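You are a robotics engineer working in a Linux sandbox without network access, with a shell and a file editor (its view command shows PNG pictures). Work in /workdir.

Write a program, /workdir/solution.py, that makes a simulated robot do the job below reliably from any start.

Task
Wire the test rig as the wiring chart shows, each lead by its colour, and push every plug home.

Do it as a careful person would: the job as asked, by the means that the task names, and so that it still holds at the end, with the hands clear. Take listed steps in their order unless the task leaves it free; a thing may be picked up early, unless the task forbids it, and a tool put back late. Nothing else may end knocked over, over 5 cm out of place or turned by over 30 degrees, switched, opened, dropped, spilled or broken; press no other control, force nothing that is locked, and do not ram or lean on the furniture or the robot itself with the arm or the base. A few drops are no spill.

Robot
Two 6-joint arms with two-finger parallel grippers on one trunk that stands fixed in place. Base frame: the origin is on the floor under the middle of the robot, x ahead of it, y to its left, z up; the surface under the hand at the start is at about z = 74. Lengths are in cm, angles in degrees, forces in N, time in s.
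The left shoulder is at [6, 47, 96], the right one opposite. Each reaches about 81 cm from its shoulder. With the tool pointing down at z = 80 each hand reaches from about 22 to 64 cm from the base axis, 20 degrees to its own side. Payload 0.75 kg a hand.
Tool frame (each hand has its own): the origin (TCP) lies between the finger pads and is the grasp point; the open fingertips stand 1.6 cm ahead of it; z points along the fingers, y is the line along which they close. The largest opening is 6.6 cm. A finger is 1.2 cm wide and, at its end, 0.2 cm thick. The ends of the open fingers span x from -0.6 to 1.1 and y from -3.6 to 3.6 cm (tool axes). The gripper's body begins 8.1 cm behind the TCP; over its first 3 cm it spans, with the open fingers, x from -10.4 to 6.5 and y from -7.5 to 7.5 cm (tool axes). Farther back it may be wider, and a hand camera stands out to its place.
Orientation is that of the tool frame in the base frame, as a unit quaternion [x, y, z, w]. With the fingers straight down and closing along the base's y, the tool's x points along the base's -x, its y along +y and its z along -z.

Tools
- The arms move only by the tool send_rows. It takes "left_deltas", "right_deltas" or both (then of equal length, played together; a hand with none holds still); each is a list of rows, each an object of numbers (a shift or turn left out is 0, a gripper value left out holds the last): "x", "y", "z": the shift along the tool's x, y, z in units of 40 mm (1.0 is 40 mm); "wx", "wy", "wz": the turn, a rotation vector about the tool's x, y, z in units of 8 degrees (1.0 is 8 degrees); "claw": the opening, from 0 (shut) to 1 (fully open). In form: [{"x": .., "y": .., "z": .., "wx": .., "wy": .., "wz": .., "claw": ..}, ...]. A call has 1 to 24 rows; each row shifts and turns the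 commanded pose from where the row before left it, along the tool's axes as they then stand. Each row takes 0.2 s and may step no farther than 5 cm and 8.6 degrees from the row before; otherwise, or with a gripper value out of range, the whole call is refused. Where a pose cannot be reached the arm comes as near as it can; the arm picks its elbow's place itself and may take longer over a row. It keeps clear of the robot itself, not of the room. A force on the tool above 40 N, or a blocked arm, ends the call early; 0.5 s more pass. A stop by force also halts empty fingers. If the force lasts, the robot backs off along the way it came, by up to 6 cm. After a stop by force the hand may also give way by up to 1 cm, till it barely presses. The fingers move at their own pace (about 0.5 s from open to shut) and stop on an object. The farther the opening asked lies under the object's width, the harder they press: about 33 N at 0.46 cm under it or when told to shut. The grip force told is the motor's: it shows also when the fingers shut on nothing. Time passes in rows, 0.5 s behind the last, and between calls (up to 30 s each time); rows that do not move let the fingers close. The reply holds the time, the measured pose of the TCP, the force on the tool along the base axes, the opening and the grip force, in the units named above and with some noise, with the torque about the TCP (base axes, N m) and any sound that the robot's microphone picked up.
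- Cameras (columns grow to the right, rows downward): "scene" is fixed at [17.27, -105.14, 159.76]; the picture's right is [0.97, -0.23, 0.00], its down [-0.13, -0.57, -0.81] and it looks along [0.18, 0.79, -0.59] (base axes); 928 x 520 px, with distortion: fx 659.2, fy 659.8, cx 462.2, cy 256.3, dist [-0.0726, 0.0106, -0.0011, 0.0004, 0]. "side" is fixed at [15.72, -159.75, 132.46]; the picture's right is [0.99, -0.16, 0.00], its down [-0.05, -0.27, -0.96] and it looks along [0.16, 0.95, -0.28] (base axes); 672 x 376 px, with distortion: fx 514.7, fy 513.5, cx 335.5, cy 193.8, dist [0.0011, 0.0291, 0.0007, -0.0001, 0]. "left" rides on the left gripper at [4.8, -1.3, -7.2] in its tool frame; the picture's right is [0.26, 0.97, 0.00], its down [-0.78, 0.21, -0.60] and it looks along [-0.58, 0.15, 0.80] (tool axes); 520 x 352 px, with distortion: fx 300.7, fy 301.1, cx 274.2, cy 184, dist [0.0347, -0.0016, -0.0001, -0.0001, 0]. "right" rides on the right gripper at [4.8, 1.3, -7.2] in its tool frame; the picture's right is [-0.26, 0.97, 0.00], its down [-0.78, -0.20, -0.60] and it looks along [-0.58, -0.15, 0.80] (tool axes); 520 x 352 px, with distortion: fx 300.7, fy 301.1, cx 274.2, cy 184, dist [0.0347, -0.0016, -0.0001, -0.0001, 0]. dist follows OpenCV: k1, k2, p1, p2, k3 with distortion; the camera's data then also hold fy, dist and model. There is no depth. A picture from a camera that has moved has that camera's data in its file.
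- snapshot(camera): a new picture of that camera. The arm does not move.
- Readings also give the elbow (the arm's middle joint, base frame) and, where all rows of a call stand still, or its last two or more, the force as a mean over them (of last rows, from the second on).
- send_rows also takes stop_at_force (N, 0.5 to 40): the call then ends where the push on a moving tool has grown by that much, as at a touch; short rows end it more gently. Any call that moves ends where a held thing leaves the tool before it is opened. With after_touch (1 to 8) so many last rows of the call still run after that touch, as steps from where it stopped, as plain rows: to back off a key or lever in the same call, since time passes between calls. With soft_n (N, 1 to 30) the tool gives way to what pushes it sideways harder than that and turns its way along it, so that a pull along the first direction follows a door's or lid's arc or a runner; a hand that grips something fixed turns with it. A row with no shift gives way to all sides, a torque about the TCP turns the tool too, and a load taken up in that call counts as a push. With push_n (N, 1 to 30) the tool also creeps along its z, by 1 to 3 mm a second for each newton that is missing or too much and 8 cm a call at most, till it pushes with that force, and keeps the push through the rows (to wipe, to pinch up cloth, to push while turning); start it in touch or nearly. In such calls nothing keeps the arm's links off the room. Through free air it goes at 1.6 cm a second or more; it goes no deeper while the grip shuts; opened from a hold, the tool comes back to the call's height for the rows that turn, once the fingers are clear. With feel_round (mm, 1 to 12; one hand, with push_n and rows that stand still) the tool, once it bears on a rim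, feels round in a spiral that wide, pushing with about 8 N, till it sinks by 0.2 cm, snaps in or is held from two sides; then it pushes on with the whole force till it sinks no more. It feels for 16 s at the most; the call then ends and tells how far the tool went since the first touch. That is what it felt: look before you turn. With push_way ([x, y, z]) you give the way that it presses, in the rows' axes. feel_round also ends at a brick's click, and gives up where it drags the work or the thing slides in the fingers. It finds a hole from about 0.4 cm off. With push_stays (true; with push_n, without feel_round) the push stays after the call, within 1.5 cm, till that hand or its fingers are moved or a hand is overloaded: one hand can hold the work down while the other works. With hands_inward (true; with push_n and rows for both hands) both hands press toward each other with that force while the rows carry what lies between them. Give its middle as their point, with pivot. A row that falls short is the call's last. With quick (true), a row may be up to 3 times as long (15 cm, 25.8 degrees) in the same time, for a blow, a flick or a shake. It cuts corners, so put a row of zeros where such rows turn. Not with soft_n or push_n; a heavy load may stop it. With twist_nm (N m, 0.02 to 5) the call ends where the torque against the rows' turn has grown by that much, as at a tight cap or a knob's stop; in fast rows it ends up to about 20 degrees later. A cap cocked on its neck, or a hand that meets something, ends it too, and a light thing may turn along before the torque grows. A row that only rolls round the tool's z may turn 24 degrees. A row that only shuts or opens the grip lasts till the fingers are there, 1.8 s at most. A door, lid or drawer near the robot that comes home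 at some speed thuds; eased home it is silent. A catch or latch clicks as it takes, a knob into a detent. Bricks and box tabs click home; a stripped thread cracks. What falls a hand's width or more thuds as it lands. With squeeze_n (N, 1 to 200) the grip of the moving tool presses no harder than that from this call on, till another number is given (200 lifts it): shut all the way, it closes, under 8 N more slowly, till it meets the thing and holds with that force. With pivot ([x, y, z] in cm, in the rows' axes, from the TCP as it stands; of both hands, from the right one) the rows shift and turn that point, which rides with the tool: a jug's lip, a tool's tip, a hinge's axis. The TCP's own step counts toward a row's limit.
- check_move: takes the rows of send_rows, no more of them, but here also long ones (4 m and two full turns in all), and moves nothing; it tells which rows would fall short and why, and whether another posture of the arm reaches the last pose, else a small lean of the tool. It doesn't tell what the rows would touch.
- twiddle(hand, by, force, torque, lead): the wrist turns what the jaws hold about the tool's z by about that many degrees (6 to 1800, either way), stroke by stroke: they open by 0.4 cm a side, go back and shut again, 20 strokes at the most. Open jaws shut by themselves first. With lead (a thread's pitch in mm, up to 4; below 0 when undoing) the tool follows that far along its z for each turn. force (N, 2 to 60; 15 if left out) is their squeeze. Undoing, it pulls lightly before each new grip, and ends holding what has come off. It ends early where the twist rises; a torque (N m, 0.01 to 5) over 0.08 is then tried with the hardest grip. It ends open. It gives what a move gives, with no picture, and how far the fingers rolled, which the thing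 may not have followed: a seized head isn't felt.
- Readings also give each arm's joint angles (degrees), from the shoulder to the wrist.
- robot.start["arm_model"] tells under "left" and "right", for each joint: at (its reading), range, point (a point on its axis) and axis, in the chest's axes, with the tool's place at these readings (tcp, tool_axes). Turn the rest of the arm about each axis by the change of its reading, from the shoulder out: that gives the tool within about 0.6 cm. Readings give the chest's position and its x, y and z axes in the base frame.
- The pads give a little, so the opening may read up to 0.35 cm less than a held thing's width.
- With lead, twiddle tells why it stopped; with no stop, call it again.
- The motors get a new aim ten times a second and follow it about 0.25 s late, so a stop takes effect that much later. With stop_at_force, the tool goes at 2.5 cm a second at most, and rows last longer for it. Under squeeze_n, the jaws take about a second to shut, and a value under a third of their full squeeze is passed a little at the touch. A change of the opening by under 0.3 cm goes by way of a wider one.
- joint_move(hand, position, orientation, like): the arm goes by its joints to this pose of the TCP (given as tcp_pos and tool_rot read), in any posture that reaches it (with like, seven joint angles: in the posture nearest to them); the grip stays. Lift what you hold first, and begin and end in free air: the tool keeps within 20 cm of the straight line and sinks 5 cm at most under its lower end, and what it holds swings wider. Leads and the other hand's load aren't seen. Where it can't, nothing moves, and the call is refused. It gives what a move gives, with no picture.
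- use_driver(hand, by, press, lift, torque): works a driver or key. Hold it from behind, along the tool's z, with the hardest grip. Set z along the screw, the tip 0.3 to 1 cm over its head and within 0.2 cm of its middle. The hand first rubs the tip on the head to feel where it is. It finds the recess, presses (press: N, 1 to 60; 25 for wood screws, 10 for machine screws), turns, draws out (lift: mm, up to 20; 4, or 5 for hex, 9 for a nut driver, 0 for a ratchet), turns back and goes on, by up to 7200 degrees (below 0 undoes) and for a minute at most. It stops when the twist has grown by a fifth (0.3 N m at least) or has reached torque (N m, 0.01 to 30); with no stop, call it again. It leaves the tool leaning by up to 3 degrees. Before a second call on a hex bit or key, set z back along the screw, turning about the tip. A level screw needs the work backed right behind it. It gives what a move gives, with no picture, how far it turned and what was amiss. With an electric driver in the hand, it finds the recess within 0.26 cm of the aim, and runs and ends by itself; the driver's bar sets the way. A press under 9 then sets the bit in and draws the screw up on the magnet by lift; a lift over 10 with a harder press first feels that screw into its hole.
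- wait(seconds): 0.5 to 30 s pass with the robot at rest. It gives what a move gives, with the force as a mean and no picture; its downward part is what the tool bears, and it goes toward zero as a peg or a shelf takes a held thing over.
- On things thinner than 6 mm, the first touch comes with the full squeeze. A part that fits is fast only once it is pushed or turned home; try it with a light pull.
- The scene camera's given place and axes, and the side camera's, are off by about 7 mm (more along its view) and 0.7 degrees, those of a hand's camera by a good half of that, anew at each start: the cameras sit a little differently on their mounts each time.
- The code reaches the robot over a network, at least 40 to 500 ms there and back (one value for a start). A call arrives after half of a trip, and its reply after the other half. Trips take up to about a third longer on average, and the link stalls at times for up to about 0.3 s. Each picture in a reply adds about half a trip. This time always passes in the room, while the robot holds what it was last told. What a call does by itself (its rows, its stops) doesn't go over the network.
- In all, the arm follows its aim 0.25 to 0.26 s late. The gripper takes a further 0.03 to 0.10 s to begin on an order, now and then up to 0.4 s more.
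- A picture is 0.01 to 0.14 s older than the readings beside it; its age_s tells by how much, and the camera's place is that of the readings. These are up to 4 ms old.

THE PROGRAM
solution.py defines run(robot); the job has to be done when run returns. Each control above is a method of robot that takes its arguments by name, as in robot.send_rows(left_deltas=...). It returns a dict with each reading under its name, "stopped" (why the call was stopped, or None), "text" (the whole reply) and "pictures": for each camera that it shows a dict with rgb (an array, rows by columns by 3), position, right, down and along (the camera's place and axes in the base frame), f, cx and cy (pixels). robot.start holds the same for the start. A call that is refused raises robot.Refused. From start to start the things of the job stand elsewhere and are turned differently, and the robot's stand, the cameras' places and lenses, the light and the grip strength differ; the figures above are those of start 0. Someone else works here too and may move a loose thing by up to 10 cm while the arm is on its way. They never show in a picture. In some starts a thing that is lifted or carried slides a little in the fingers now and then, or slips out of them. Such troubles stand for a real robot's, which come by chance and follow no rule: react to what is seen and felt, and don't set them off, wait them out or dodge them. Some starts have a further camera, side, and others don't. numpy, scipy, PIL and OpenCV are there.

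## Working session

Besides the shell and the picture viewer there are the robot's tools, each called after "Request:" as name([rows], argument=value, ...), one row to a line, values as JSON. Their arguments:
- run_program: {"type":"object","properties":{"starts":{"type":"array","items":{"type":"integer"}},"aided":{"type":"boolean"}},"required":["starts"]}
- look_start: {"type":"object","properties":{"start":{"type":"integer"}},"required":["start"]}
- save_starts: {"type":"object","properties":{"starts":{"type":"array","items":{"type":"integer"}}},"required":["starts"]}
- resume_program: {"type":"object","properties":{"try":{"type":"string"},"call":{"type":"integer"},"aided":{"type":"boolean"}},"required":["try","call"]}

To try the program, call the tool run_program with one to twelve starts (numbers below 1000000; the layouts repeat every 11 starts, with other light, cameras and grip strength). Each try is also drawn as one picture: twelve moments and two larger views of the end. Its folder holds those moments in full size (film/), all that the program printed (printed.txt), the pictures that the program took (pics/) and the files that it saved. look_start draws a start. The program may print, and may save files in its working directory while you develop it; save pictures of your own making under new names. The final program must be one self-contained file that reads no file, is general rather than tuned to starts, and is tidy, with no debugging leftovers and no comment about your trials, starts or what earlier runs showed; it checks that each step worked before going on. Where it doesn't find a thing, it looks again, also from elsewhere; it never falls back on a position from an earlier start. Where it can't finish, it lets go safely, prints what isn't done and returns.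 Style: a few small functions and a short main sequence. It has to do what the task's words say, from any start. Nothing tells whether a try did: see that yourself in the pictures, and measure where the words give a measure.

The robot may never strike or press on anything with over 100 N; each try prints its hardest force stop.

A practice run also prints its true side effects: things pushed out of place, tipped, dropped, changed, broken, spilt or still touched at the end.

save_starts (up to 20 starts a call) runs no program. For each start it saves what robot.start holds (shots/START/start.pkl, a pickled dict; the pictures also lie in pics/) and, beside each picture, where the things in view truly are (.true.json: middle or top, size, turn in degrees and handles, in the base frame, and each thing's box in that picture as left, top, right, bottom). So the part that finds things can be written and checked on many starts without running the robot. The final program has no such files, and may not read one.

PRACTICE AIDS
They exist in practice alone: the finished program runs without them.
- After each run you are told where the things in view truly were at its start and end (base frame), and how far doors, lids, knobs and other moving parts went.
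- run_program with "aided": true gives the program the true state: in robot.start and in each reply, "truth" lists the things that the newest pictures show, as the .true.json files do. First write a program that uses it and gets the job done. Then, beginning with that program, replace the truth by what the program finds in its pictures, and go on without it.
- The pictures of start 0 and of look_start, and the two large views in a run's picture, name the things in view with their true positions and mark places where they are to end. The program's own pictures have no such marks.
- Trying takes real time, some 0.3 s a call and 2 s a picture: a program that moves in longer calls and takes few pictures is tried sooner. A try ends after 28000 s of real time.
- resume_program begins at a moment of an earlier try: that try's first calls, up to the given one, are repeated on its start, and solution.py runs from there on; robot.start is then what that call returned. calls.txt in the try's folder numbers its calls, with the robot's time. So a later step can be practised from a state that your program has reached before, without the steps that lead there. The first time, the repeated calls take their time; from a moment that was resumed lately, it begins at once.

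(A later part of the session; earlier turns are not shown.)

```bash
cd /workdir && cat src/b_view.py src/b2_plugs.py
```

```text
# ---------------------------------------------------------------- pictures

# Edge points with their tangents, outward directions, expected change of colour and weights.
Outline = namedtuple("Outline", "points tangents outward change weights")
Fit = namedtuple("Fit", "pose step information agreeing share")


class View:
    """A hand camera's picture, with the readings that belong to it."""

    def __init__(self, picture, joints, opening):
        self.picture, self.joints, self.opening = picture, joints, opening
        axes = np.array([picture["right"], picture["down"], picture["along"]]).T
        self.reported = pose(Rotation.from_matrix(axes).as_matrix(), picture["position"])
        self.rgb = cv2.GaussianBlur(picture["rgb"].astype(np.float32), (0, 0), 0.7)
        self.clear = np.ones(self.rgb.shape[:2], np.float32)
        self.pose = None

    def pixels(self, frame, points):
        """Projects points of a frame that is given in the camera's axes."""
        points = carry(frame, points)
        flat = points[..., :2] / np.maximum(points[..., 2:], 0.5)
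        radius = np.minimum((flat ** 2).sum(-1, keepdims=True), 3)
        lens = self.picture
        k1, k2 = lens.get("dist", (0, 0))[:2]
        focal = (lens["f"], lens.get("fy", lens["f"]))
        return flat * (1 + k1 * radius + k2 * radius ** 2) * focal + (lens["cx"], lens["cy"])

    def project(self, points):
        """Projects points of the rig's frame."""
        return self.pixels(np.linalg.inv(self.pose), points)

    def sees(self, pixels):
        return sample(self.clear, pixels, cv2.BORDER_CONSTANT) > 0.99

    def without(self, frame, solids, margin=4):
        """The same view with convex solids hidden; their frame is given in the camera's axes."""
        view = copy(self)
        view.clear = self.clear.copy()
        for corners in solids:
            if carry(frame, corners)[:, 2].min() > 0.5:
                hull = cv2.convexHull(np.clip(self.pixels(frame, corners), -4000, 4000).round().astype(np.int32))
                cv2.fillConvexPoly(view.clear, hull, 0)
                cv2.polylines(view.clear, [hull], True, 0, 2 * margin)
        return view


def sample(image, pixels, border=cv2.BORDER_REPLICATE):
    """Interpolates an image at any array of pixel positions."""
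    flat = np.asarray(pixels, np.float32).reshape(-1, 2)
    padded = np.concatenate([flat, np.zeros((256 - len(flat) % 256, 2), np.float32)])
    values = cv2.remap(image, padded.reshape(-1, 256, 2), None, cv2.INTER_LINEAR, borderMode=border)
    return values.reshape(-1, *image.shape[2:])[:len(flat)].reshape(pixels.shape[:-1] + image.shape[2:])


def edge_normals(view, frame, outline):
    pixels = view.pixels(frame, outline.points)
    along = view.pixels(frame, outline.points + 0.01 * outline.tangents) - pixels
    out = view.pixels(frame, outline.points + 0.01 * outline.outward) - pixels
    normals = unit(np.c_[along[:, 1], -along[:, 0]])
    return pixels, normals * np.sign((normals * out).sum(1, keepdims=True))


def find_edges(image, pixels, normals, change, reach):
    """Looks along each normal for the expected change; gives where it is and how strong."""
    offsets = np.arange(-reach - 1, reach + 1.01, 0.5)
    profiles = sample(image, pixels[:, None] + offsets[:, None] * normals[:, None])
    slopes = np.atleast_3d(profiles[:, 2:] - profiles[:, :-2])
    response = np.einsum("ntc,nc->nt", slopes, change)
    before, here, after = response[:, :-2], response[:, 1:-1], response[:, 2:]
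    peaks = here * ((here >= before) & (here > after))
    best = (peaks * np.exp(-0.5 * (offsets[2:-2] / reach) ** 2)).argmax(1)
    pick = np.arange(len(best)), best
    bend = np.minimum(before - 2 * here + after, -1e-6)
    offset = offsets[2:-2][best] + np.clip(0.25 * (before - after)[pick] / bend[pick], -0.25, 0.25)
    return pixels + offset[:, None] * normals, peaks[pick]


def fit_outline(view, image, guess, outline_at, covariance, reaches):
    """Moves a model, guessed in the camera's axes, until its outline lies on the image's edges."""
    prior, step, information = np.linalg.inv(covariance), np.zeros(6), np.zeros((6, 6))
    for reach in reaches:
        frame = guess @ nudge(step)
        outline = outline_at(frame)
        pixels, normals = edge_normals(view, frame, outline)
        seen = view.sees(pixels)
        found, strength = find_edges(image, pixels, normals, outline.change, reach)
        usable = seen & (strength > 4)

        def misfit(trial):
            return ((view.pixels(guess @ nudge(trial), outline.points) - found) * normals).sum(1)

        slope = derivative(misfit, step)
        for tolerance in (reach, reach / 2, reach / 3, reach / 3):
            residual = misfit(step)
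            weight = usable * outline.weights / (1 + (residual / tolerance) ** 2) ** 2
            information = slope.T @ (slope * weight[:, None])
            step = step - np.linalg.solve(information + prior, slope.T @ (weight * residual) + prior @ step)
    agreeing = int((usable & (abs(residual) < 1.2)).sum())
    return Fit(guess @ nudge(step), step, information, agreeing, agreeing / max(seen.sum(), 1))


# ---------------------------------------------------------------- the fingers

TIP_Z, TIP_FRONT, TIP_BACK = 1.65, -0.153, 0.8


def finger_corners(opening, side, up):
    """A finger's front inner and back outer edge, so far up from its tip."""
    return (np.array([TIP_FRONT - 0.352 * up, side * (opening / 2 + 0.094 * up), TIP_Z - up]),
            np.array([TIP_BACK + 0.204 * up, side * (opening / 2 + 0.276 + 0.422 * up), TIP_Z - up]))


def finger_outline(opening):
    rows = []
    for side in (1, -1):
        front, back = finger_corners(opening, side, 0)
        to_front, to_back = np.array(finger_corners(opening, side, 1)) - (front, back)
        rows += [(front + (x, 0, 0), (1, 0, 0), (0, -side, 0)) for x in np.linspace(0.15, 0.8, 6)]
        rows += [(front + up * to_front, to_front, (-1, 0, 0)) for up in np.linspace(0.3, 3.5, 10)]
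        rows += [(back + up * to_back, to_back, (0, 0, 1)) for up in np.linspace(0.2, 2.2, 10)]
    return Outline(*np.array(rows, float).transpose(1, 0, 2), np.ones((len(rows), 1)), np.full(len(rows), 4.0))


def finger_solids(opening, sides=(1, -1)):
    """The corners of each finger's blade and knuckle."""
    solids = []
    for side in sides:
        edges = [finger_corners(opening, side, up) for up in (0, 1.5, 3, 4.5, 6)]
        solids.append([(a[0], b[1], a[2]) for pair in edges for a in pair for b in pair])
        solids.append([(x, side * (opening / 2 + y), z) for x, z in ((2.1, -3.8), (2.7, -4.7), (0, -6)) for y in (0.55, 3.1)])
    return solids


# ---------------------------------------------------------------- the rig

def rig_outline():
    rows = []

    def add(y, z, dy, dz, change, weight):
        rows.append((0, y, z, 0, -dz, dy, 0, dy, dz, *unit(np.array(change, float)), weight))

    def rectangle(y, size, change, counts):
        for sign in (1, -1):
            for t in np.linspace(-0.35, 0.35, counts[0]):
                add(y + t * size[0], SOCKET_Z + sign * size[1] / 2, 0, sign, change, 2)
            for t in np.linspace(-0.35, 0.35, counts[1]):
                add(y + sign * size[0] / 2, SOCKET_Z + t * size[1], sign, 0, change, 2)

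    for name, middle, width, _, colour, _ in DEVICES:
        for y in np.arange(-width / 2 + 0.7, width / 2 - 0.5, 0.8):
            add(middle + y, 0, 0, -1, np.subtract(STEEL, colour), 0.1)
        for socket in SOCKETS:
            if socket.name.startswith(name):
                hole = MAKES[socket.kind].hole
                rectangle(socket.y, PLATE, np.subtract(colour, STEEL), (6, 6))
                if hole[0] != hole[1]:
                    rectangle(socket.y, hole, (1, 1, 1), (4, 2))
                    continue
                for angle in np.arange(8) * np.pi / 4:
                    dy, dz = np.cos(angle), np.sin(angle)
                    add(socket.y + dy * hole[0] / 2, SOCKET_Z + dz * hole[0] / 2, dy, dz, (1, 1, 1), 2)
    table = np.array(rows)
    return Outline(table[:, :3], table[:, 3:6], table[:, 6:9], table[:, 9:12], table[:, 12])


RIG = rig_outline()


def rig_guesses(view, guess, covariance, count):
    """Poses of the rig, within the covariance, whose outlines match the picture best."""
    smooth = cv2.GaussianBlur(view.rgb, (0, 0), 1.5)
    slopes = np.concatenate([cv2.Sobel(smooth, cv2.CV_32F, *way) / 8 for way in ((1, 0), (0, 1))], 2)
    slopes *= view.clear[..., None] / (np.linalg.norm(slopes, axis=2, keepdims=True) + 4)
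    span, size = 20, np.array(view.clear.shape[::-1])
    slopes = np.pad(slopes[::2, ::2], ((2 * span + 1,) * 2, (2 * span + 1,) * 2, (0, 0)))
    trials = np.random.default_rng(0).multivariate_normal(np.zeros(6), covariance, count)
    scored = []
    for trial in trials:
        frame = guess @ nudge(trial)
        pixels, normals = edge_normals(view, frame, RIG)
        near = ((pixels > -2 * span) & (pixels < size + 2 * span - 2)).all(1)
        wanted = np.c_[RIG.change * normals[:, :1], RIG.change * normals[:, 1:]].astype(np.float32)
        score = np.zeros((2 * span + 1,) * 2, np.float32)
        for (x, y), want in zip((pixels[near] / 2).round().astype(int) + span + 1, wanted[near]):
            score += slopes[y:y + 2 * span + 1, x:x + 2 * span + 1] @ want
        down, right = (np.array(np.unravel_index(score.argmax(), score.shape)) - span) * 2 / view.picture["f"]
        scored.append((score.max(), nudge((-down, right, 0, 0, 0, 0)) @ frame))
    return [frame for _, frame in sorted(scored, key=lambda item: -item[0])[:6]]


# ---------------------------------------------------------------- colours

def table_points(view):
    """Where each pixel's ray meets the table, roughly; rays that miss it give far points."""
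    rows, columns = np.indices(view.clear.shape)
    lens = view.picture
    rays = np.dstack([(columns - lens["cx"]) / lens["f"], (rows - lens["cy"]) / lens["f"], np.ones(rows.shape)])
    rays = rays @ view.pose[:3, :3].T
    return view.pose[:3, 3] - rays * view.pose[2, 3] / np.minimum(rays[..., 2:], -1e-3)


def hue_maps(balanced):
    """How much each pixel of a white-balanced image looks like each hue (0 to 1), and how vivid it is."""
    hue = cv2.cvtColor(balanced.astype(np.float32), cv2.COLOR_RGB2HSV)[..., 0]
    vivid = np.ptp(balanced, axis=2) / (balanced.max(2) + 0.15)
    maps = {}
    for colour, centre in HUES.items():
        off = abs((hue - centre + 180) % 360 - 180)
        width = 13 if centre < 90 else 26
        maps[colour] = np.clip(vivid / 0.5, 0, 1) * np.clip((width - off) / 5 + 0.5, 0, 1)
    return maps, vivid


def colour_maps(view):
    """For each lead's colour, how much each pixel looks like it (0 to 1)."""
    floor = table_points(view)
    rgb, grey = view.rgb, view.rgb.mean(2)
    plain = (floor[..., 0] < -0.5) & (floor[..., 0] > -32) & (view.clear > 0)
    plain &= (np.ptp(rgb, axis=2) < 0.3 * grey) & (grey > 60)
    table = np.median(rgb[plain], axis=0) if plain.sum() > 500 else np.full(3, 150.0)
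    maps, vivid = hue_maps(rgb / table)
    small = cv2.resize(np.where(plain, grey, table.mean()).astype(np.uint8), None, fx=0.25, fy=0.25)
    around = cv2.resize(cv2.medianBlur(small, 25), grey.shape[::-1]).astype(np.float32)
    bright = np.clip((grey - around) / np.minimum(0.3 * around, 0.8 * (256 - around)), 0, 1)
    maps["white"] = bright * np.clip((0.25 - vivid) / 0.08, 0, 1)
    return {colour: values.astype(np.float32) for colour, values in maps.items()}


# ---------------------------------------------------------------- the chart

CHART_PITCH, CHART_RIM, CHART_GAP, CHART_BLOCK, CHART_SCALE = 2.23, 0.5, 0.2, 6.55, 4


def chart_pattern():
    """A picture of the chart's row of devices, and the column of each socket's plug symbol in it."""
    card, strips, columns = (215, 210, 200), [], []
    for *_, colour, kinds in DEVICES:
        strips.append(np.tile(card, (round(100 * CHART_GAP), 1)))
        left = sum(map(len, strips)) / 100 + CHART_RIM
        columns += [left + CHART_PITCH * (i + 0.5) for i in range(len(kinds))]
        strips.append(np.tile(colour, (round(100 * (CHART_PITCH * len(kinds) + 2 * CHART_RIM)), 1)))
    row = np.concatenate(strips + [np.tile(card, (100, 1))]).astype(np.float32)
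    pattern = np.tile(row, (round(CHART_SCALE * CHART_BLOCK) + 4, 1, 1))
    pattern[:2] = pattern[-2:] = card
    size = round(CHART_SCALE * len(row) / 100), len(pattern)
    return cv2.resize(pattern, size, interpolation=cv2.INTER_AREA), np.array(columns)


def find_chart(view):
    """The frame of the chart's row of devices: at its upper left corner, with y to the left and z up."""
    pattern, _ = chart_pattern()
    left, up = np.meshgrid(np.arange(38, -38, -1 / CHART_SCALE), np.arange(33, 13, -1 / CHART_SCALE))
    plane = np.dstack([0 * left, left, up])
    image = np.where(view.clear[..., None] > 0, view.rgb, view.rgb.mean((0, 1)))
    best = (0.45, None)
    for distance in np.arange(7, 20):
        for yaw in np.arange(-16, 17, 2):
            card = shift(distance) @ turn("z", yaw) @ turn("y", 30)
            scores = cv2.matchTemplate(sample(image, view.project(carry(card, plane))), pattern, cv2.TM_CCOEFF_NORMED)
            if scores.max() > best[0]:
                corner = plane[np.unravel_index(scores.argmax(), scores.shape)]
                best = scores.max(), card @ shift(*corner + np.array([0, 0.5, -1.5]) / CHART_SCALE)
    return best[1]


def symbol_colours(view):
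    """The colour of each socket's plug symbol on the chart, or None where this view doesn't show it."""
    chart = find_chart(view)
    if chart is None:
        return [None] * len(SOCKETS)
    columns = chart_pattern()[1]
    symbols = view.project(carry(chart, [[(0, -column, dz - CHART_BLOCK) for dz in (-0.4, 0, 0.4)] for column in columns]))
    paper = view.project(carry(chart, [(0, -column - 1.1, -CHART_BLOCK - 1.6) for column in columns]))
    if not view.sees(paper).any():
        return [None] * len(SOCKETS)
    balanced = sample(view.rgb, symbols) / np.median(sample(view.rgb, paper[view.sees(paper)]), axis=0)
    maps, vivid = hue_maps(balanced)
    maps["white"] = (vivid < 0.2) & (balanced.mean(2) > 0.7)
    scores = np.array([maps[colour].mean(1) for colour in COLOURS]).T
    return [COLOURS[row.argmax()] if row.max() > 0.5 and seen.all() else None
            for row, seen in zip(scores, view.sees(symbols))]


# ---------------------------------------------------------------- the plugs

Plug = namedtuple("Plug", "colour kind pose quality view")


def body_corners(kind, inset=0.0):
    make = MAKES[kind]
    half = np.array([BODY, make.width, make.height]) / 2 - inset
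    return half * (np.indices((2, 2, 2)).reshape(3, 8).T * 2 - 1)


def seated(socket, gap=0.0, above=0.0):
    """The pose of a plug that is home in a socket, or so far before and above that."""
    return shift(-BODY / 2 - gap, socket.y, SOCKET_Z + above)


def beside_body(points, eye, kind, margin=0.08):
    """Whether an eye sees these points beside a plug's body, all given in the plug's frame."""
    sight = points[:, None] + np.linspace(-4, 4, 41)[:, None] * unit(eye - points)[:, None]
    return ~(abs(sight) < body_corners(kind).max(0) + margin).all(2).any(1)


def plug_outline(frame, kind):
    """The silhouette of a plug's rounded body and its strain relief, for a pose in the camera's axes."""
    eye = np.linalg.inv(frame)[:3, 3]
    corners = body_corners(kind, ROUNDING)
    in_camera = carry(frame, corners)
    flat = (in_camera[:, :2] / in_camera[:, 2:]).astype(np.float32)
    hull = corners[cv2.convexHull(flat * 100, returnPoints=False)[:, 0]]
    rows = []
    for start, end in zip(hull, np.roll(hull, -1, 0)):
        out = unit(np.cross(end - start, start - eye))
        out *= np.sign(out @ start)
        count = int(np.linalg.norm(end - start) / 0.2) + 1
        rows += [(point + ROUNDING * out, end - start, out) for point in np.linspace(start, end, count)]
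    rows = np.array(rows)
    tail = np.c_[-BODY / 2 - np.linspace(0.2, 2.0, 8), np.zeros((8, 2))]
    from_tail = np.linalg.norm(np.cross(tail - eye, unit(rows[:, :1] - eye)), axis=2).min(1)
    out = unit(np.cross((1, 0, 0), eye))
    relief = np.array([((-BODY / 2 - back, 0, 0) + way * out * (0.42 - 0.15 * back), (1, 0, 0), way * out)
                       for back in np.linspace(0.45, 0.9, 3) * RELIEF for way in (1, -1)])
    rows = np.concatenate([rows[from_tail > 0.5], relief[beside_body(relief[:, 0], eye, kind)]])
    return Outline(*rows.transpose(1, 0, 2), -np.ones((len(rows), 1)), np.ones(len(rows)))


class Tint:
    """A view as it shows one lead's colour; what other leads cover counts as hidden."""

    def __init__(self, view, colour, kind):
        self.whole, self.view, self.colour, self.kind = view, copy(view), colour, kind
        others = np.max([values for other, values in view.maps.items() if other not in (colour, "white")], axis=0)
        self.likeness = view.maps[colour]
        self.view.clear = view.clear * (others < 0.7)
        self.edges = 100 * (np.log(view.rgb.mean(2) + 20) * 2 if colour == "white" else self.likeness)

    def share(self, pixels):
        """How much of the colour these pixels show, along their last axis; hidden ones count as doubtful."""
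        seen = self.view.sees(pixels)
        return ((sample(self.likeness, pixels) * seen).sum(-1) + 0.25) / (seen.sum(-1) + 0.5)

    def fit(self, guess, covariance, reach):
        """Refines a plug's pose in the camera's axes."""
        return fit_outline(self.view, self.edges, guess, lambda frame: plug_outline(frame, self.kind), covariance,
                           (reach, reach * 0.6, 3, 2))

    def filled(self, frame):
        """How well the colour fills the body of a plug, given in the camera's axes."""
        return self.share(self.view.pixels(frame, plug_probes(self.kind)[0]))

    def trailing(self, frame):
        """How well the colour goes on behind a plug, given in the camera's axes."""
        tail = np.array([(-BODY / 2 - back, side, 0) for back in np.linspace(0.3, 1.9, 9) for side in (-0.1, 0.1)])
        return self.share(self.view.pixels(frame, tail[beside_body(tail, np.linalg.inv(frame)[:3, 3], self.kind)]))


def plug_probes(kind):
    """Points on a plug's body, on its tail and around it."""
    make = MAKES[kind]
    side, top = make.width / 2, make.height / 2
    body = [(x, y, top - 0.1) for x in np.linspace(-1.15, 1.15, 6) for y in np.linspace(-1, 1, 3) * (side - 0.22)]
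    tail = [(-BODY / 2 - back, 0, 0) for back in (0.5, 0.8, 1.1, 1.5)]
    around = [(x, y, 0) for x in np.linspace(-1.4, 1.4, 4) for y in (-side - 0.7, side + 0.7)]
    around += [(x, y, top) for x in (1.8, 2.3) for y in (-0.4, 0.4)]
    return np.array(body), np.array(tail), np.array(around)


def guess_plug(tint, spot):
    """The lying pose near a spot that best explains a colour, and how well it does."""
    offsets = np.linspace(-1.2, 1.2, 9)
    yaw, x, y = (grid.ravel() for grid in np.meshgrid(np.arange(0, 360, 10), offsets + spot[0], offsets + spot[1]))
    turns = Rotation.from_euler("z", yaw[:, None], degrees=True).as_matrix()
    places = np.c_[x, y, np.full(len(x), MAKES[tint.kind].height / 2)]
    pixels = [tint.view.project(probes @ turns.transpose(0, 2, 1) + places[:, None]) for probes in plug_probes(tint.kind)]
    body, tail, around = map(tint.share, pixels)
    score = body + 0.3 * tail - 0.8 * around + 0.3 * (tint.view.sees(pixels[0]).mean(1) - 1)
    return pose(turns[score.argmax()], places[score.argmax()]), score.max()


def thick_spots(tint):
    """Places on the table where a colour is wider than a cable."""
    view, cell = tint.view, 0.125
    eye = view.pose[:3, 3]
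    radius = min(1.8 * eye[2], 40)
    x, y = np.meshgrid(np.arange(eye[0] - radius / 2, min(eye[0] + radius, 0), cell),
                       np.arange(eye[1] - radius, eye[1] + radius, cell))
    grid = np.dstack([x, y, np.full(x.shape, 0.65)])
    shown = sample(tint.likeness * view.clear, view.project(grid), cv2.BORDER_CONSTANT) > 0.5
    shown &= np.hypot(x - eye[0], y - eye[1]) < radius
    mask = cv2.morphologyEx(shown.astype(np.uint8), cv2.MORPH_CLOSE, np.ones((3, 3), np.uint8))
    depth = cv2.distanceTransform(np.pad(mask, 1), cv2.DIST_L2, 5)[1:-1, 1:-1] * cell
    depth, spots = cv2.GaussianBlur(depth, (0, 0), 1.0), []
    while depth.max() > 0.38 and len(spots) < 8:
        spots.append(grid[np.unravel_index(depth.argmax(), depth.shape)])
        depth[np.hypot(x - spots[-1][0], y - spots[-1][1]) < 1.4] = 0
    return spots


def lying_plug(tint, guess):
    """Fits a plug that lies about here, and turns it round if its cable leaves by the other end."""
    view = tint.view
    reach = max(4, 130 / np.linalg.norm(guess[:3, 3] - view.pose[:3, 3]))
    fit = tint.fit(np.linalg.solve(view.pose, guess), spread((3, 2, 10), (0.5, 0.5, 0.06)), reach)
    ends = fit.pose, fit.pose @ turn("z", 180)
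    trailing = [tint.trailing(end) for end in ends]
    if trailing[1] > trailing[0]:
        fit = tint.fit(ends[1], spread((3, 2, 5), (0.3, 0.3, 0.06)), 4)
    shown = view.sees(view.pixels(fit.pose, plug_outline(fit.pose, tint.kind).points)).mean()
    quality = fit.share * tint.filled(fit.pose) * min(shown / 0.8, 1) * min(0.5 + np.ptp(trailing), 1)
    return Plug(tint.colour, tint.kind, view.pose @ fit.pose, quality, tint.whole)


def distance(first, second):
    return np.linalg.norm(first[:3, 3] - second[:3, 3])


def find_plugs(view, colour, kind):
    """The plugs of one colour that lie on the table in this view, the clearest first."""
    if view.pose[0, 3] > -1:
        return []
    tint, guesses, plugs = Tint(view, colour, kind), [], []
    for guess, score in sorted((guess_plug(tint, spot) for spot in thick_spots(tint)), key=lambda each: -each[1]):
        if score > 0.5 and guess[0, 3] < -0.6 and all(distance(guess, other) > 0.8 for other in guesses):
            guesses.append(guess)
    for plug in sorted((lying_plug(tint, guess) for guess in guesses), key=lambda each: -each.quality):
        if plug.quality > 0.42 and all(distance(plug.pose, other.pose) > 1.3 for other in plugs):
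            plugs.append(plug)
    return plugs


def held_plug(view, plug, expected):
    """The pose in the camera's axes of a plug between the fingers, which may have slid or tipped there."""
    tint = Tint(view, plug.colour, plug.kind)
    best = (0.4, None)
    for along, up, pitch in [(0, 0, 0), (0.5, 0, 0), (-0.5, 0, 0), (0, -0.4, 0), (0, 0, 15), (0, 0, -15)]:
        guess = expected @ shift(along, 0, up) @ turn("y", pitch)
        fit = tint.fit(guess, spread((1, 4, 1), (0.25, 0.04, 0.15)), 9)
        quality = fit.share * tint.filled(fit.pose) * (0.9 if along or up or pitch else 1)
        if quality > best[0]:
            best = quality, fit.pose
    note("held", best[0])
    return best[1]


def seated_plug(view, socket, colour):
    """The pose of a plug of this colour that sticks in a socket, or None."""
    tint = Tint(view, colour, socket.kind)
    fits = [tint.fit(np.linalg.solve(view.pose, seated(socket, gap)), spread(1.5, (0.4, 0.08, 0.03)), 6)
            for gap in (0, 0.6)]
    fit = max(fits, key=lambda each: each.agreeing)
    note("seat", socket.name, fit.agreeing, fit.share, tint.filled(fit.pose), step_between(seated(socket), view.pose @ fit.pose)[3:])
    return view.pose @ fit.pose if fit.agreeing > 8 and tint.filled(fit.pose) > 0.6 else None
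```

```bash
cd /workdir && cat devnote.py devrec.py rl.py mk.sh build.py mm.py t_cmd.py; ls runs runs/011_start0; head -c 1500 runs/011_start0/calls.txt
```

```text
NOTES=[]
def note(*a,quiet=False):
    def f(x):
        if isinstance(x,(float,np.floating)): return '%.2f'%x
        if isinstance(x,tuple): return '('+' '.join(map(f,x))+')'
        return str(x)
    if not quiet:
        n=len(REC.log)-1 if 'REC' in globals() else 0
        with open('notes.txt','a') as o: print(n,*map(f,a),file=o)
def extra(r):
    t=' | '.join(l for l in r['text'].split('\n') if not l.startswith(('time_s','left','right','chest','stopped')))
    return t.replace('the left tool went since the first touch','went').replace('the right tool went since the first touch','went')+' | '+str(r['stopped']).split('): ')[-1].split(';')[0]

# ---- dev recorder
import pickle as _pickle, traceback as _tb
np.set_printoptions(precision=2, suppress=True, linewidth=200)
def _strip(r):
    r = dict(r)
    if r.get("pictures"):
        r["pictures"] = {k: {a: b for a, b in p.items() if a != "rgb"} for k, p in r["pictures"].items()}
    return r
class _Rec:
    def __init__(s, robot):
        s._r = robot; s.start = robot.start; s.Refused = robot.Refused; s.log = [("start", {}, _strip(robot.start))]
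    def __getattr__(s, name):
        f = getattr(s._r, name)
        def call(**kw):
            try: r = f(**kw)
            except s.Refused as e:
                s.log.append((name, kw, {"refused": str(e)})); raise
            s.log.append((name, kw, _strip(r))); return r
        return call
_run = run
import builtins as _b
def run(robot):
    global REC
    REC = rec = _Rec(robot)
    try: _run(rec)
    except Exception: print(_tb.format_exc())
    finally: _pickle.dump(rec.log, open("log.pkl", "wb"))
import pickle, cv2, numpy as np, glob, os
from mont import mont
np.set_printoptions(precision=2, suppress=True, linewidth=200)
def rload(run,pics=True):
    log=pickle.load(open(f'runs/{run}/log.pkl','rb')); files={}
    for f in sorted(glob.glob(f'runs/{run}/pics/*.png'),key=lambda f:int(os.path.basename(f).split('_')[0])): files.setdefault(f.split('_')[-1][:-4],[]).append(f)
    for i,(name,kw,r) in enumerate(log):
        for k,p in (r.get('pictures') or {}).items():
            p['file']=files[k].pop(0)
            if pics: p['rgb']=cv2.imread(p['file'])[...,::-1].copy()
    return log
class Fake: pass
def src(*extra): return ''.join(open(f).read() for f in ['src/a_head.py','src/b_view.py','src/b2_plugs.py','src/c_arm.py',*extra])
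#!/bin/bash
cd /workdir; python build.py src/d_job.py devnote.py devrec.py && python -m py_compile solution.py && python -m pyflakes solution.py 2>/dev/null | head
import sys
mods=['src/a_head.py','src/b_view.py','src/b2_plugs.py','src/c_arm.py']+sys.argv[1:]
open('solution.py','w').write(''.join(open(m).read() for m in mods))
import sys,glob,cv2,os
from mont import mont
run,cam,a,b=sys.argv[1:5]; sc=float(sys.argv[5]) if len(sys.argv)>5 else .75
fs=sorted(glob.glob(f'runs/{run}/pics/*_{cam}.png'),key=lambda f:int(os.path.basename(f).split('_')[0]))[int(a):int(b)]
ims=[]
for f in fs:
    im=cv2.imread(f)
    if not f.endswith(('scene.png','side.png')): im=im[::-1,::-1].copy()
    cv2.putText(im,os.path.basename(f)[:-4],(5,18),0,.6,(0,255,255),2); ims.append(im)
mont(ims,'v/a.png',min(len(ims),int(1600/sc/ims[0].shape[1])),sc)
import sys
from rl import *
exec(src('devnote.py'))
log=rload(sys.argv[1],False); rb=Fake(); rb.start=log[0][2]
rng=[tuple(map(int,a.split('-'))) for a in sys.argv[2:]]
S={}
for side in ('left','right'):
    rb.start['pictures'][side]['rgb']=np.zeros((9,9,3)); A=Arm(rb,side); S[side]=dict(A=A,cmd=A.reported.copy(),qc=A.joints.copy(),q=A.joints)
def ik(A,T,q):
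    q=q.copy()
    for _ in range(6):
        t,J=A.chain(q); q+=np.linalg.solve(J,step_between(t,T))
    return q
f=lambda v:' '.join('%5.2f'%x for x in v)
for i,(name,kw,r) in enumerate(log):
    if name!='send_rows': continue
    side='left' if 'left_deltas' in kw else 'right'; s=S[side]; A=s['A']; A.read(r)
    for row in kw[side+'_deltas']:
        g=lambda k:row.get(k,0)
        s['cmd']=s['cmd']@nudge(np.r_[np.radians([g('wx'),g('wy'),g('wz')])*8,np.array([g('x'),g('y'),g('z')])*4])
    re='commanded pose is now' in r['text']
    if re: s['cmd']=A.reported.copy()
    q=ik(A,A.reported,A.joints); qc=ik(A,s['cmd'],q)
    if any(a<=i<=b for a,b in rng): print('%3d %s %2d'%(i,side[0],len(kw[side+'_deltas'])),'dc',f(np.degrees(qc-s['qc'])[[0,1,2,4]]),'| dq',f(np.degrees(q-s['q'])[[0,1,2,4]]),'| lag',f(np.degrees(qc-q)),'|',A.force,'PUSH' if 'push_n' in kw else '','REBASE' if re else '',np.degrees(q[1]).round())
    s['q'],s['qc']=q,qc
runs:
002_start0
003_start0
003_start1
003_start10
003_start2
003_start3
003_start4
003_start5
003_start6
003_start7
003_start8
003_start9
004_start0
004_start1
004_start2
004_start7
004_start9
005_start0
006_start0
007_start0
008_start0
009_start3
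010_start0
011_start0

runs/011_start0:
calls.txt
film
film.png
log.pkl
notes.txt
pics
printed.txt
solution.py
1 2.3 s send_rows
2 4.1 s send_rows
3 4.3 s snapshot
4 5.8 s send_rows
5 6.0 s snapshot
6 8.1 s send_rows
7 8.2 s snapshot
8 10.0 s send_rows
9 10.1 s snapshot
10 13.4 s send_rows
11 15.8 s send_rows
12 16.0 s snapshot
13 17.5 s send_rows
14 17.6 s snapshot
15 20.0 s send_rows
16 20.1 s snapshot
17 21.6 s send_rows
18 21.8 s snapshot
19 25.6 s send_rows
20 25.7 s snapshot
21 30.1 s send_rows
22 30.2 s snapshot
23 33.0 s send_rows
24 33.1 s snapshot
25 35.5 s send_rows
26 35.6 s snapshot
27 39.0 s send_rows
28 40.9 s send_rows
29 41.0 s snapshot
30 43.7 s send_rows
31 43.8 s snapshot
32 46.7 s send_rows
33 46.8 s snapshot
34 49.6 s send_rows
35 49.8 s snapshot
36 53.5 s send_rows
37 53.6 s snapshot
38 55.1 s send_rows
39 56.4 s send_rows
40 57.4 s send_rows
41 58.5 s send_rows
42 59.6 s send_rows
43 61.8 s send_rows
44 62.0 s snapshot
45 63.5 s send_rows
46 64.5 s send_rows
47 65.6 s send_rows
48 83.2 s send_rows
49 84.5 s send_rows
50 85.9 s send_rows
51 86.1 s snapshot
52 88.8 s send_rows
53 90.0 s send_rows
54 91.1 s send_rows
55 92.7 s send_rows
56 93.8 s send_rows
57 93.9 s snapshot
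58 96.0 s send_rows
59 96.2 s snapshot
60 97.7 s send_rows
61 98.9 s send_rows
62 100.0 s send_rows
63 100.8 s send_rows
64 101.9 s send_rows
65 103.7 s send_rows
66 103.9 s snapshot
67 105.4 s send_rows
68 106.3 s send_rows
69 107.1 s send_rows
70 124.8 s send_rows
71 126.0 s send_rows
72 127.5 s send_rows
73 127.6 s snapshot
74 129.2 s send_rows
75 130.1 s send_rows
76 131.1 s send_rows
77 1
```

```bash
cd /workdir && grep -E "PLAN|push|front|lay|seat" runs/011_start0/notes.txt | cut -c1-260 | head -150; cat runs/011_start0/printed.txt
```

```text
35 PLAN 0 blue SCANNER socket 2 left (-0.40 16 False) True 0.96 [-19.2  24.2] 23
47 front [-0.05 -0.   -0.25]
48 push False [-0.99 -0.04 -0.94] went: [0.39, 0.01, -0.5] | None
51 lay [-13.  26.] 0.00
57 PLAN 1 blue SCANNER socket 2 left (-0.40 16 False) True 2.20 [-13.2  26.2] 5
69 front [-0.03 -0.04 -0.1 ]
70 push False [-1.   -0.12 -0.66] went: [0.33, -0.01, -0.33] | None
76 front [ 0.34 -0.16  0.24]
77 push False [-0.63 -0.09 -0.04] went: [0.48, 0.19, 0.05] | None
78 push2 False [ 0.11 -0.16 -0.25]  | None
81 lay [-11.  30.] 0.00
87 PLAN 2 red SUPPLY socket 2 left (-0.40 16 False) True 2.27 [-7.2 41. ] 0
99 front [ 0.01  0.04 -0.17]
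100 push True [-0.11 -0.02 -0.13] went: [0.84, -0.03, 0.02] | heard: snap | it sank and bears again, or is held from two sides
104 seat SUPPLY socket 2 41 0.93 0.99 [-0.07 -0.02  0.  ]
104 PLAN 3 red CONTROLLER socket 1 left (-0.40 16 False) True 1.72 [-7.3 35. ] 1
116 front [-0.01  0.05 -0.31]
117 push False [-0.93 -1.29 -1.17] went: [0.1, -0.86, -0.52] | None
123 front [0.01 0.02 0.05]
124 push True [-0.1  -0.02  0.1 ] went: [0.63, -0.02, 0.05] | heard: snap | it sank and bears again, or is held from two sides
128 seat CONTROLLER socket 1 39 0.89 0.99 [0.02 0.01 0.  ]
128 PLAN 4 orange SUPPLY socket 1 left (0.10 16 False) True 1.25 [-7.4 16.2] -12
140 front [-0.05  0.04 -0.11]
141 push True [-0.12 -0.05  0.06] went: [0.98, -0.14, 0.27] | heard: snap | it sank and bears again, or is held from two sides
145 seat SUPPLY socket 1 35 0.76 0.99 [-0.15 -0.03  0.  ]
145 PLAN 5 white CAMERA socket 1 left (-0.40 26 False) True 1.21 [-8.8 -6.7] -10
157 front [-0.01  0.02  0.02]
158 push False [-0.71 -0.18  0.85] went: [0.29, -0.05, 0.46] | None
164 front [0.25 0.07 0.11]
165 push True [-0.12 -0.02  0.08] went: [0.64, 0.04, 0.01] | heard: snap | it sank and bears again, or is held from two sides
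169 seat CAMERA socket 1 47 1.00 0.96 [-0.05 -0.01  0.  ]
169 PLAN 6 green CONTROLLER socket 5 right (-0.40 16 False) True 1.06 [ -6.7 -36.6] -3
182 front [-0.13 -0.17 -0.49]
183 push False [-1.28  0.85 -0.74] went: [0.2, 0.4, -0.1] | stops so far: 1, the hardest at 40 N | the force on the tool passed its limit at 40 N (the readings are from after the stop)
186 lay [ -9. -32.] 0.00
192 PLAN 7 yellow STOP socket 1 right (-0.40 16 False) True 1.57 [ -5.4 -21.2] -26
204 front [ 0.03 -0.09 -0.25]
205 push False [-0.45  0.08 -0.29] went: [1.21, 0.13, 0.24] | stops so far: 1, the hardest at 40 N | it sank and bears again, or is held from two sides
206 push2 False [-0.24  0.12 -0.6 ] stops so far: 2, the hardest at 40 N | the force on the tool passed its limit at 40 N (the readings are from after the stop)
212 front [ 0.07 -0.    0.07]
213 push False [-0.18  0.09 -0.5 ] went: [0.71, 0.04, -0.07] | stops so far: 2, the hardest at 40 N | None
214 push2 False [-0.15  0.09 -0.5 ] stops so far: 3, the hardest at 40 N | the force on the tool passed its limit at 40 N (the readings are from after the stop)
217 lay [ -9. -26.] 25.00
223 PLAN 8 green CONTROLLER socket 5 right (-0.40 16 False) True 2.57 [ -8.8 -31.9] -8
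235 front [-0.1  -0.14 -0.38]
236 push False [-0.55  0.16 -0.39] went: [0.76, 0.02, -0.04] | stops so far: 3, the hardest at 40 N | it sank and bears again, or is held from two sides
237 push2 False [-0.39  0.23 -0.47] stops so far: 4, the hardest at 40 N | the force on the tool passed its limit at 40 N (the readings are from after the stop)
240 lay [ -9. -36.] -25.00
246 PLAN 9 white CONTROLLER socket 3 right (0.10 26 False) False 3.34 [-10.  -12.8] -10
261 front [-0.12  0.   -0.65]
262 push False [-0.59 -1.36 -1.3 ] went: [0.11, -0.88, -0.29] | stops so far: 4, the hardest at 40 N | None
268 front [-0.04  0.04  0.01]
269 push False [ 0.1  -0.24  0.44] went: [0.52, -0.01, 0.6] | stops so far: 5, the hardest at 40 N | the force on the tool passed its limit at 40 N (the readings are from after the stop)
270 push2 False [ 0.34 -0.44  1.81] stops so far: 6, the hardest at 40 N | the force on the tool passed its limit at 40 N (the readings are from after the stop)
273 lay [-9. -4.] -25.00
279 PLAN 10 white CONTROLLER socket 3 left (-0.40 26 False) True 3.24 [-8.3 -4.3] -44
291 front [ 0.06 -0.01 -0.12]
292 push False [-0.89 -0.16 -1.3 ] went: [-0.06, -0.01, -1.09] | stops so far: 7, the hardest at 40 N | the force on the tool passed its limit at 40 N (the readings are from after the stop)
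295 lay [-9. 22.] 0.00
301 PLAN 11 purple CONTROLLER socket 4 left (-0.40 16 False) False 3.39 [-3.9  4.7] -20
308 lay [-11.  -6.] -25.00
314 PLAN 12 purple CONTROLLER socket 4 left (-0.40 26 False) False 2.15 [-5.7 -0.4] -19
321 lay [-13. -10.] -25.00
353 PLAN 13 orange SCANNER socket 1 left (-0.40 16 False) True 0.54 [-8.5 10.2] -31
365 front [-0.06  0.03 -0.29]
366 push False [-0.68 -0.27 -0.43] went: [0.47, -0.27, 0.17] | stops so far: 7, the hardest at 40 N | None
372 front [-0.04 -0.13 -0.22]
373 push False [-0.94  0.2  -0.38] went: [0.33, 0.32, 0.22] | stops so far: 7, the hardest at 40 N | None
379 front [ 0.07 -0.16  0.16]
380 push True [-0.4  -0.16  0.11] went: [0.63, 0.01, -0.01] | heard: snap | stops so far: 7, the hardest at 40 N | it sank and bears again, or is held from two sides
384 seat SCANNER socket 1 30 0.79 0.99 [ 0.1  -0.06  0.01]
410 PLAN 14 blue SCANNER socket 2 left (0.10 16 False) True 4.03 [-10.3  30.2] 0
419 lay [-9. 40.] 0.00
451 PLAN 15 yellow STOP socket 1 right (-0.40 16 False) True 3.13 [ -7.2 -26.5] 0
481 PLAN 16 green CONTROLLER socket 5 right (-0.80 16 False) True 4.81 [ -8.7 -35.7] -33
494 front [-0.02 -0.06 -0.35]
495 push False [-1.33  1.29 -1.28] went: [0.07, 0.9, -0.72] | stops so far: 7, the hardest at 40 N | None
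501 front [ 0.1 -0.   0.1]
502 push True [-0.07  0.1  -0.03] went: [0.68, 0.0, -0.07] | heard: snap | stops so far: 7, the hardest at 40 N | it sank and bears again, or is held from two sides
506 seat CONTROLLER socket 5 39 0.83 0.91 [-0.05 -0.04 -0.  ]
533 PLAN 17 white CONTROLLER socket 3 left (-0.40 39 False) True 2.73 [-3.2 28.2] 20
561 PLAN 18 white CONTROLLER socket 3 left (-0.40 39 False) True 3.17 [-3.1 28.3] 21
589 PLAN 19 yellow STOP socket 1 right (-0.40 16 False) True 3.65 [ -7.3 -26.6] -2
602 front [-0.04 -0.05 -0.26]
603 push True [-0.13  0.06  0.23] went: [1.52, 0.06, 0.79] | heard: snap | stops so far: 7, the hardest at 40 N | it sank and bears again, or is held from two sides
607 seat STOP socket 1 31 0.74 0.99 [-0.06 -0.01  0.  ]
634 PLAN 20 yellow DRIVE socket 2 right (-0.40 16 False) True 1.43 [ -5.4 -18.4] 12
647 front [ 0.01 -0.1  -0.08]
648 push True [-0.03  0.05  0.06] went: [1.53, 0.02, 0.39] | heard: snap | stops so far: 7, the hardest at 40 N | it sank and bears again, or is held from two sides
652 seat DRIVE socket 2 33 0.80 0.99 [ 0.03 -0.01  0.01]
679 PLAN 21 green DRIVE socket 1 right (-0.40 16 False) True 2.83 [-10.4 -39.5] -69
692 front [-0.05 -0.05 -0.17]
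693 push True [ 0.16 -0.   -0.32] went: [1.48, -0.16, 0.15] | heard: snap | stops so far: 7, the hardest at 40 N | it sank and bears again, or is held from two sides
697 seat DRIVE socket 1 38 0.84 0.94 [-0.07 -0.02 -0.  ]
724 PLAN 22 blue CONTROLLER socket 2 left (-0.40 16 False) True 5.47 [-14.3  17.1] -9
736 front [-0.02 -0.04  0.03]
737 push True [ 0.05 -0.17  0.02] went: [0.57, 0.01, 0.02] | heard: snap | stops so far: 7, the hardest at 40 N | it sank and bears again, or is held from two sides
741 seat CONTROLLER socket 2 38 0.84 0.99 [ 0.02 -0.03  0.  ]
767 PLAN 23 purple FORCE socket 1 right (0.10 16 False) True 2.88 [-13.1 -11. ] -57
797 PLAN 24 white CONTROLLER socket 3 left (-0.40 16 True) False 4.65 [-3.8 28.1] -160
825 PLAN 25 blue SCANNER socket 2 left (-0.80 16 False) True 5.48 [-8.7 38.2] 36
853 PLAN 26 purple FORCE socket 1 right (0.10 16 False) True 2.65 [-13.1 -11.1] -58
883 PLAN 27 white CONTROLLER socket 3 left (-0.40 26 False) True 4.06 [-2.7 28.5] 23
911 PLAN 28 blue SCANNER socket 2 left (-0.80 16 False) True 6.08 [-8.7 38.2] 36
939 PLAN 29 blue SCANNER socket 2 left (-0.80 16 False) True 5.93 [-8.7 38.2] 36
Not wired: SCANNER socket 2
Not wired: CONTROLLER socket 3
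Not wired: CONTROLLER socket 4
Not wired: FORCE socket 1
```

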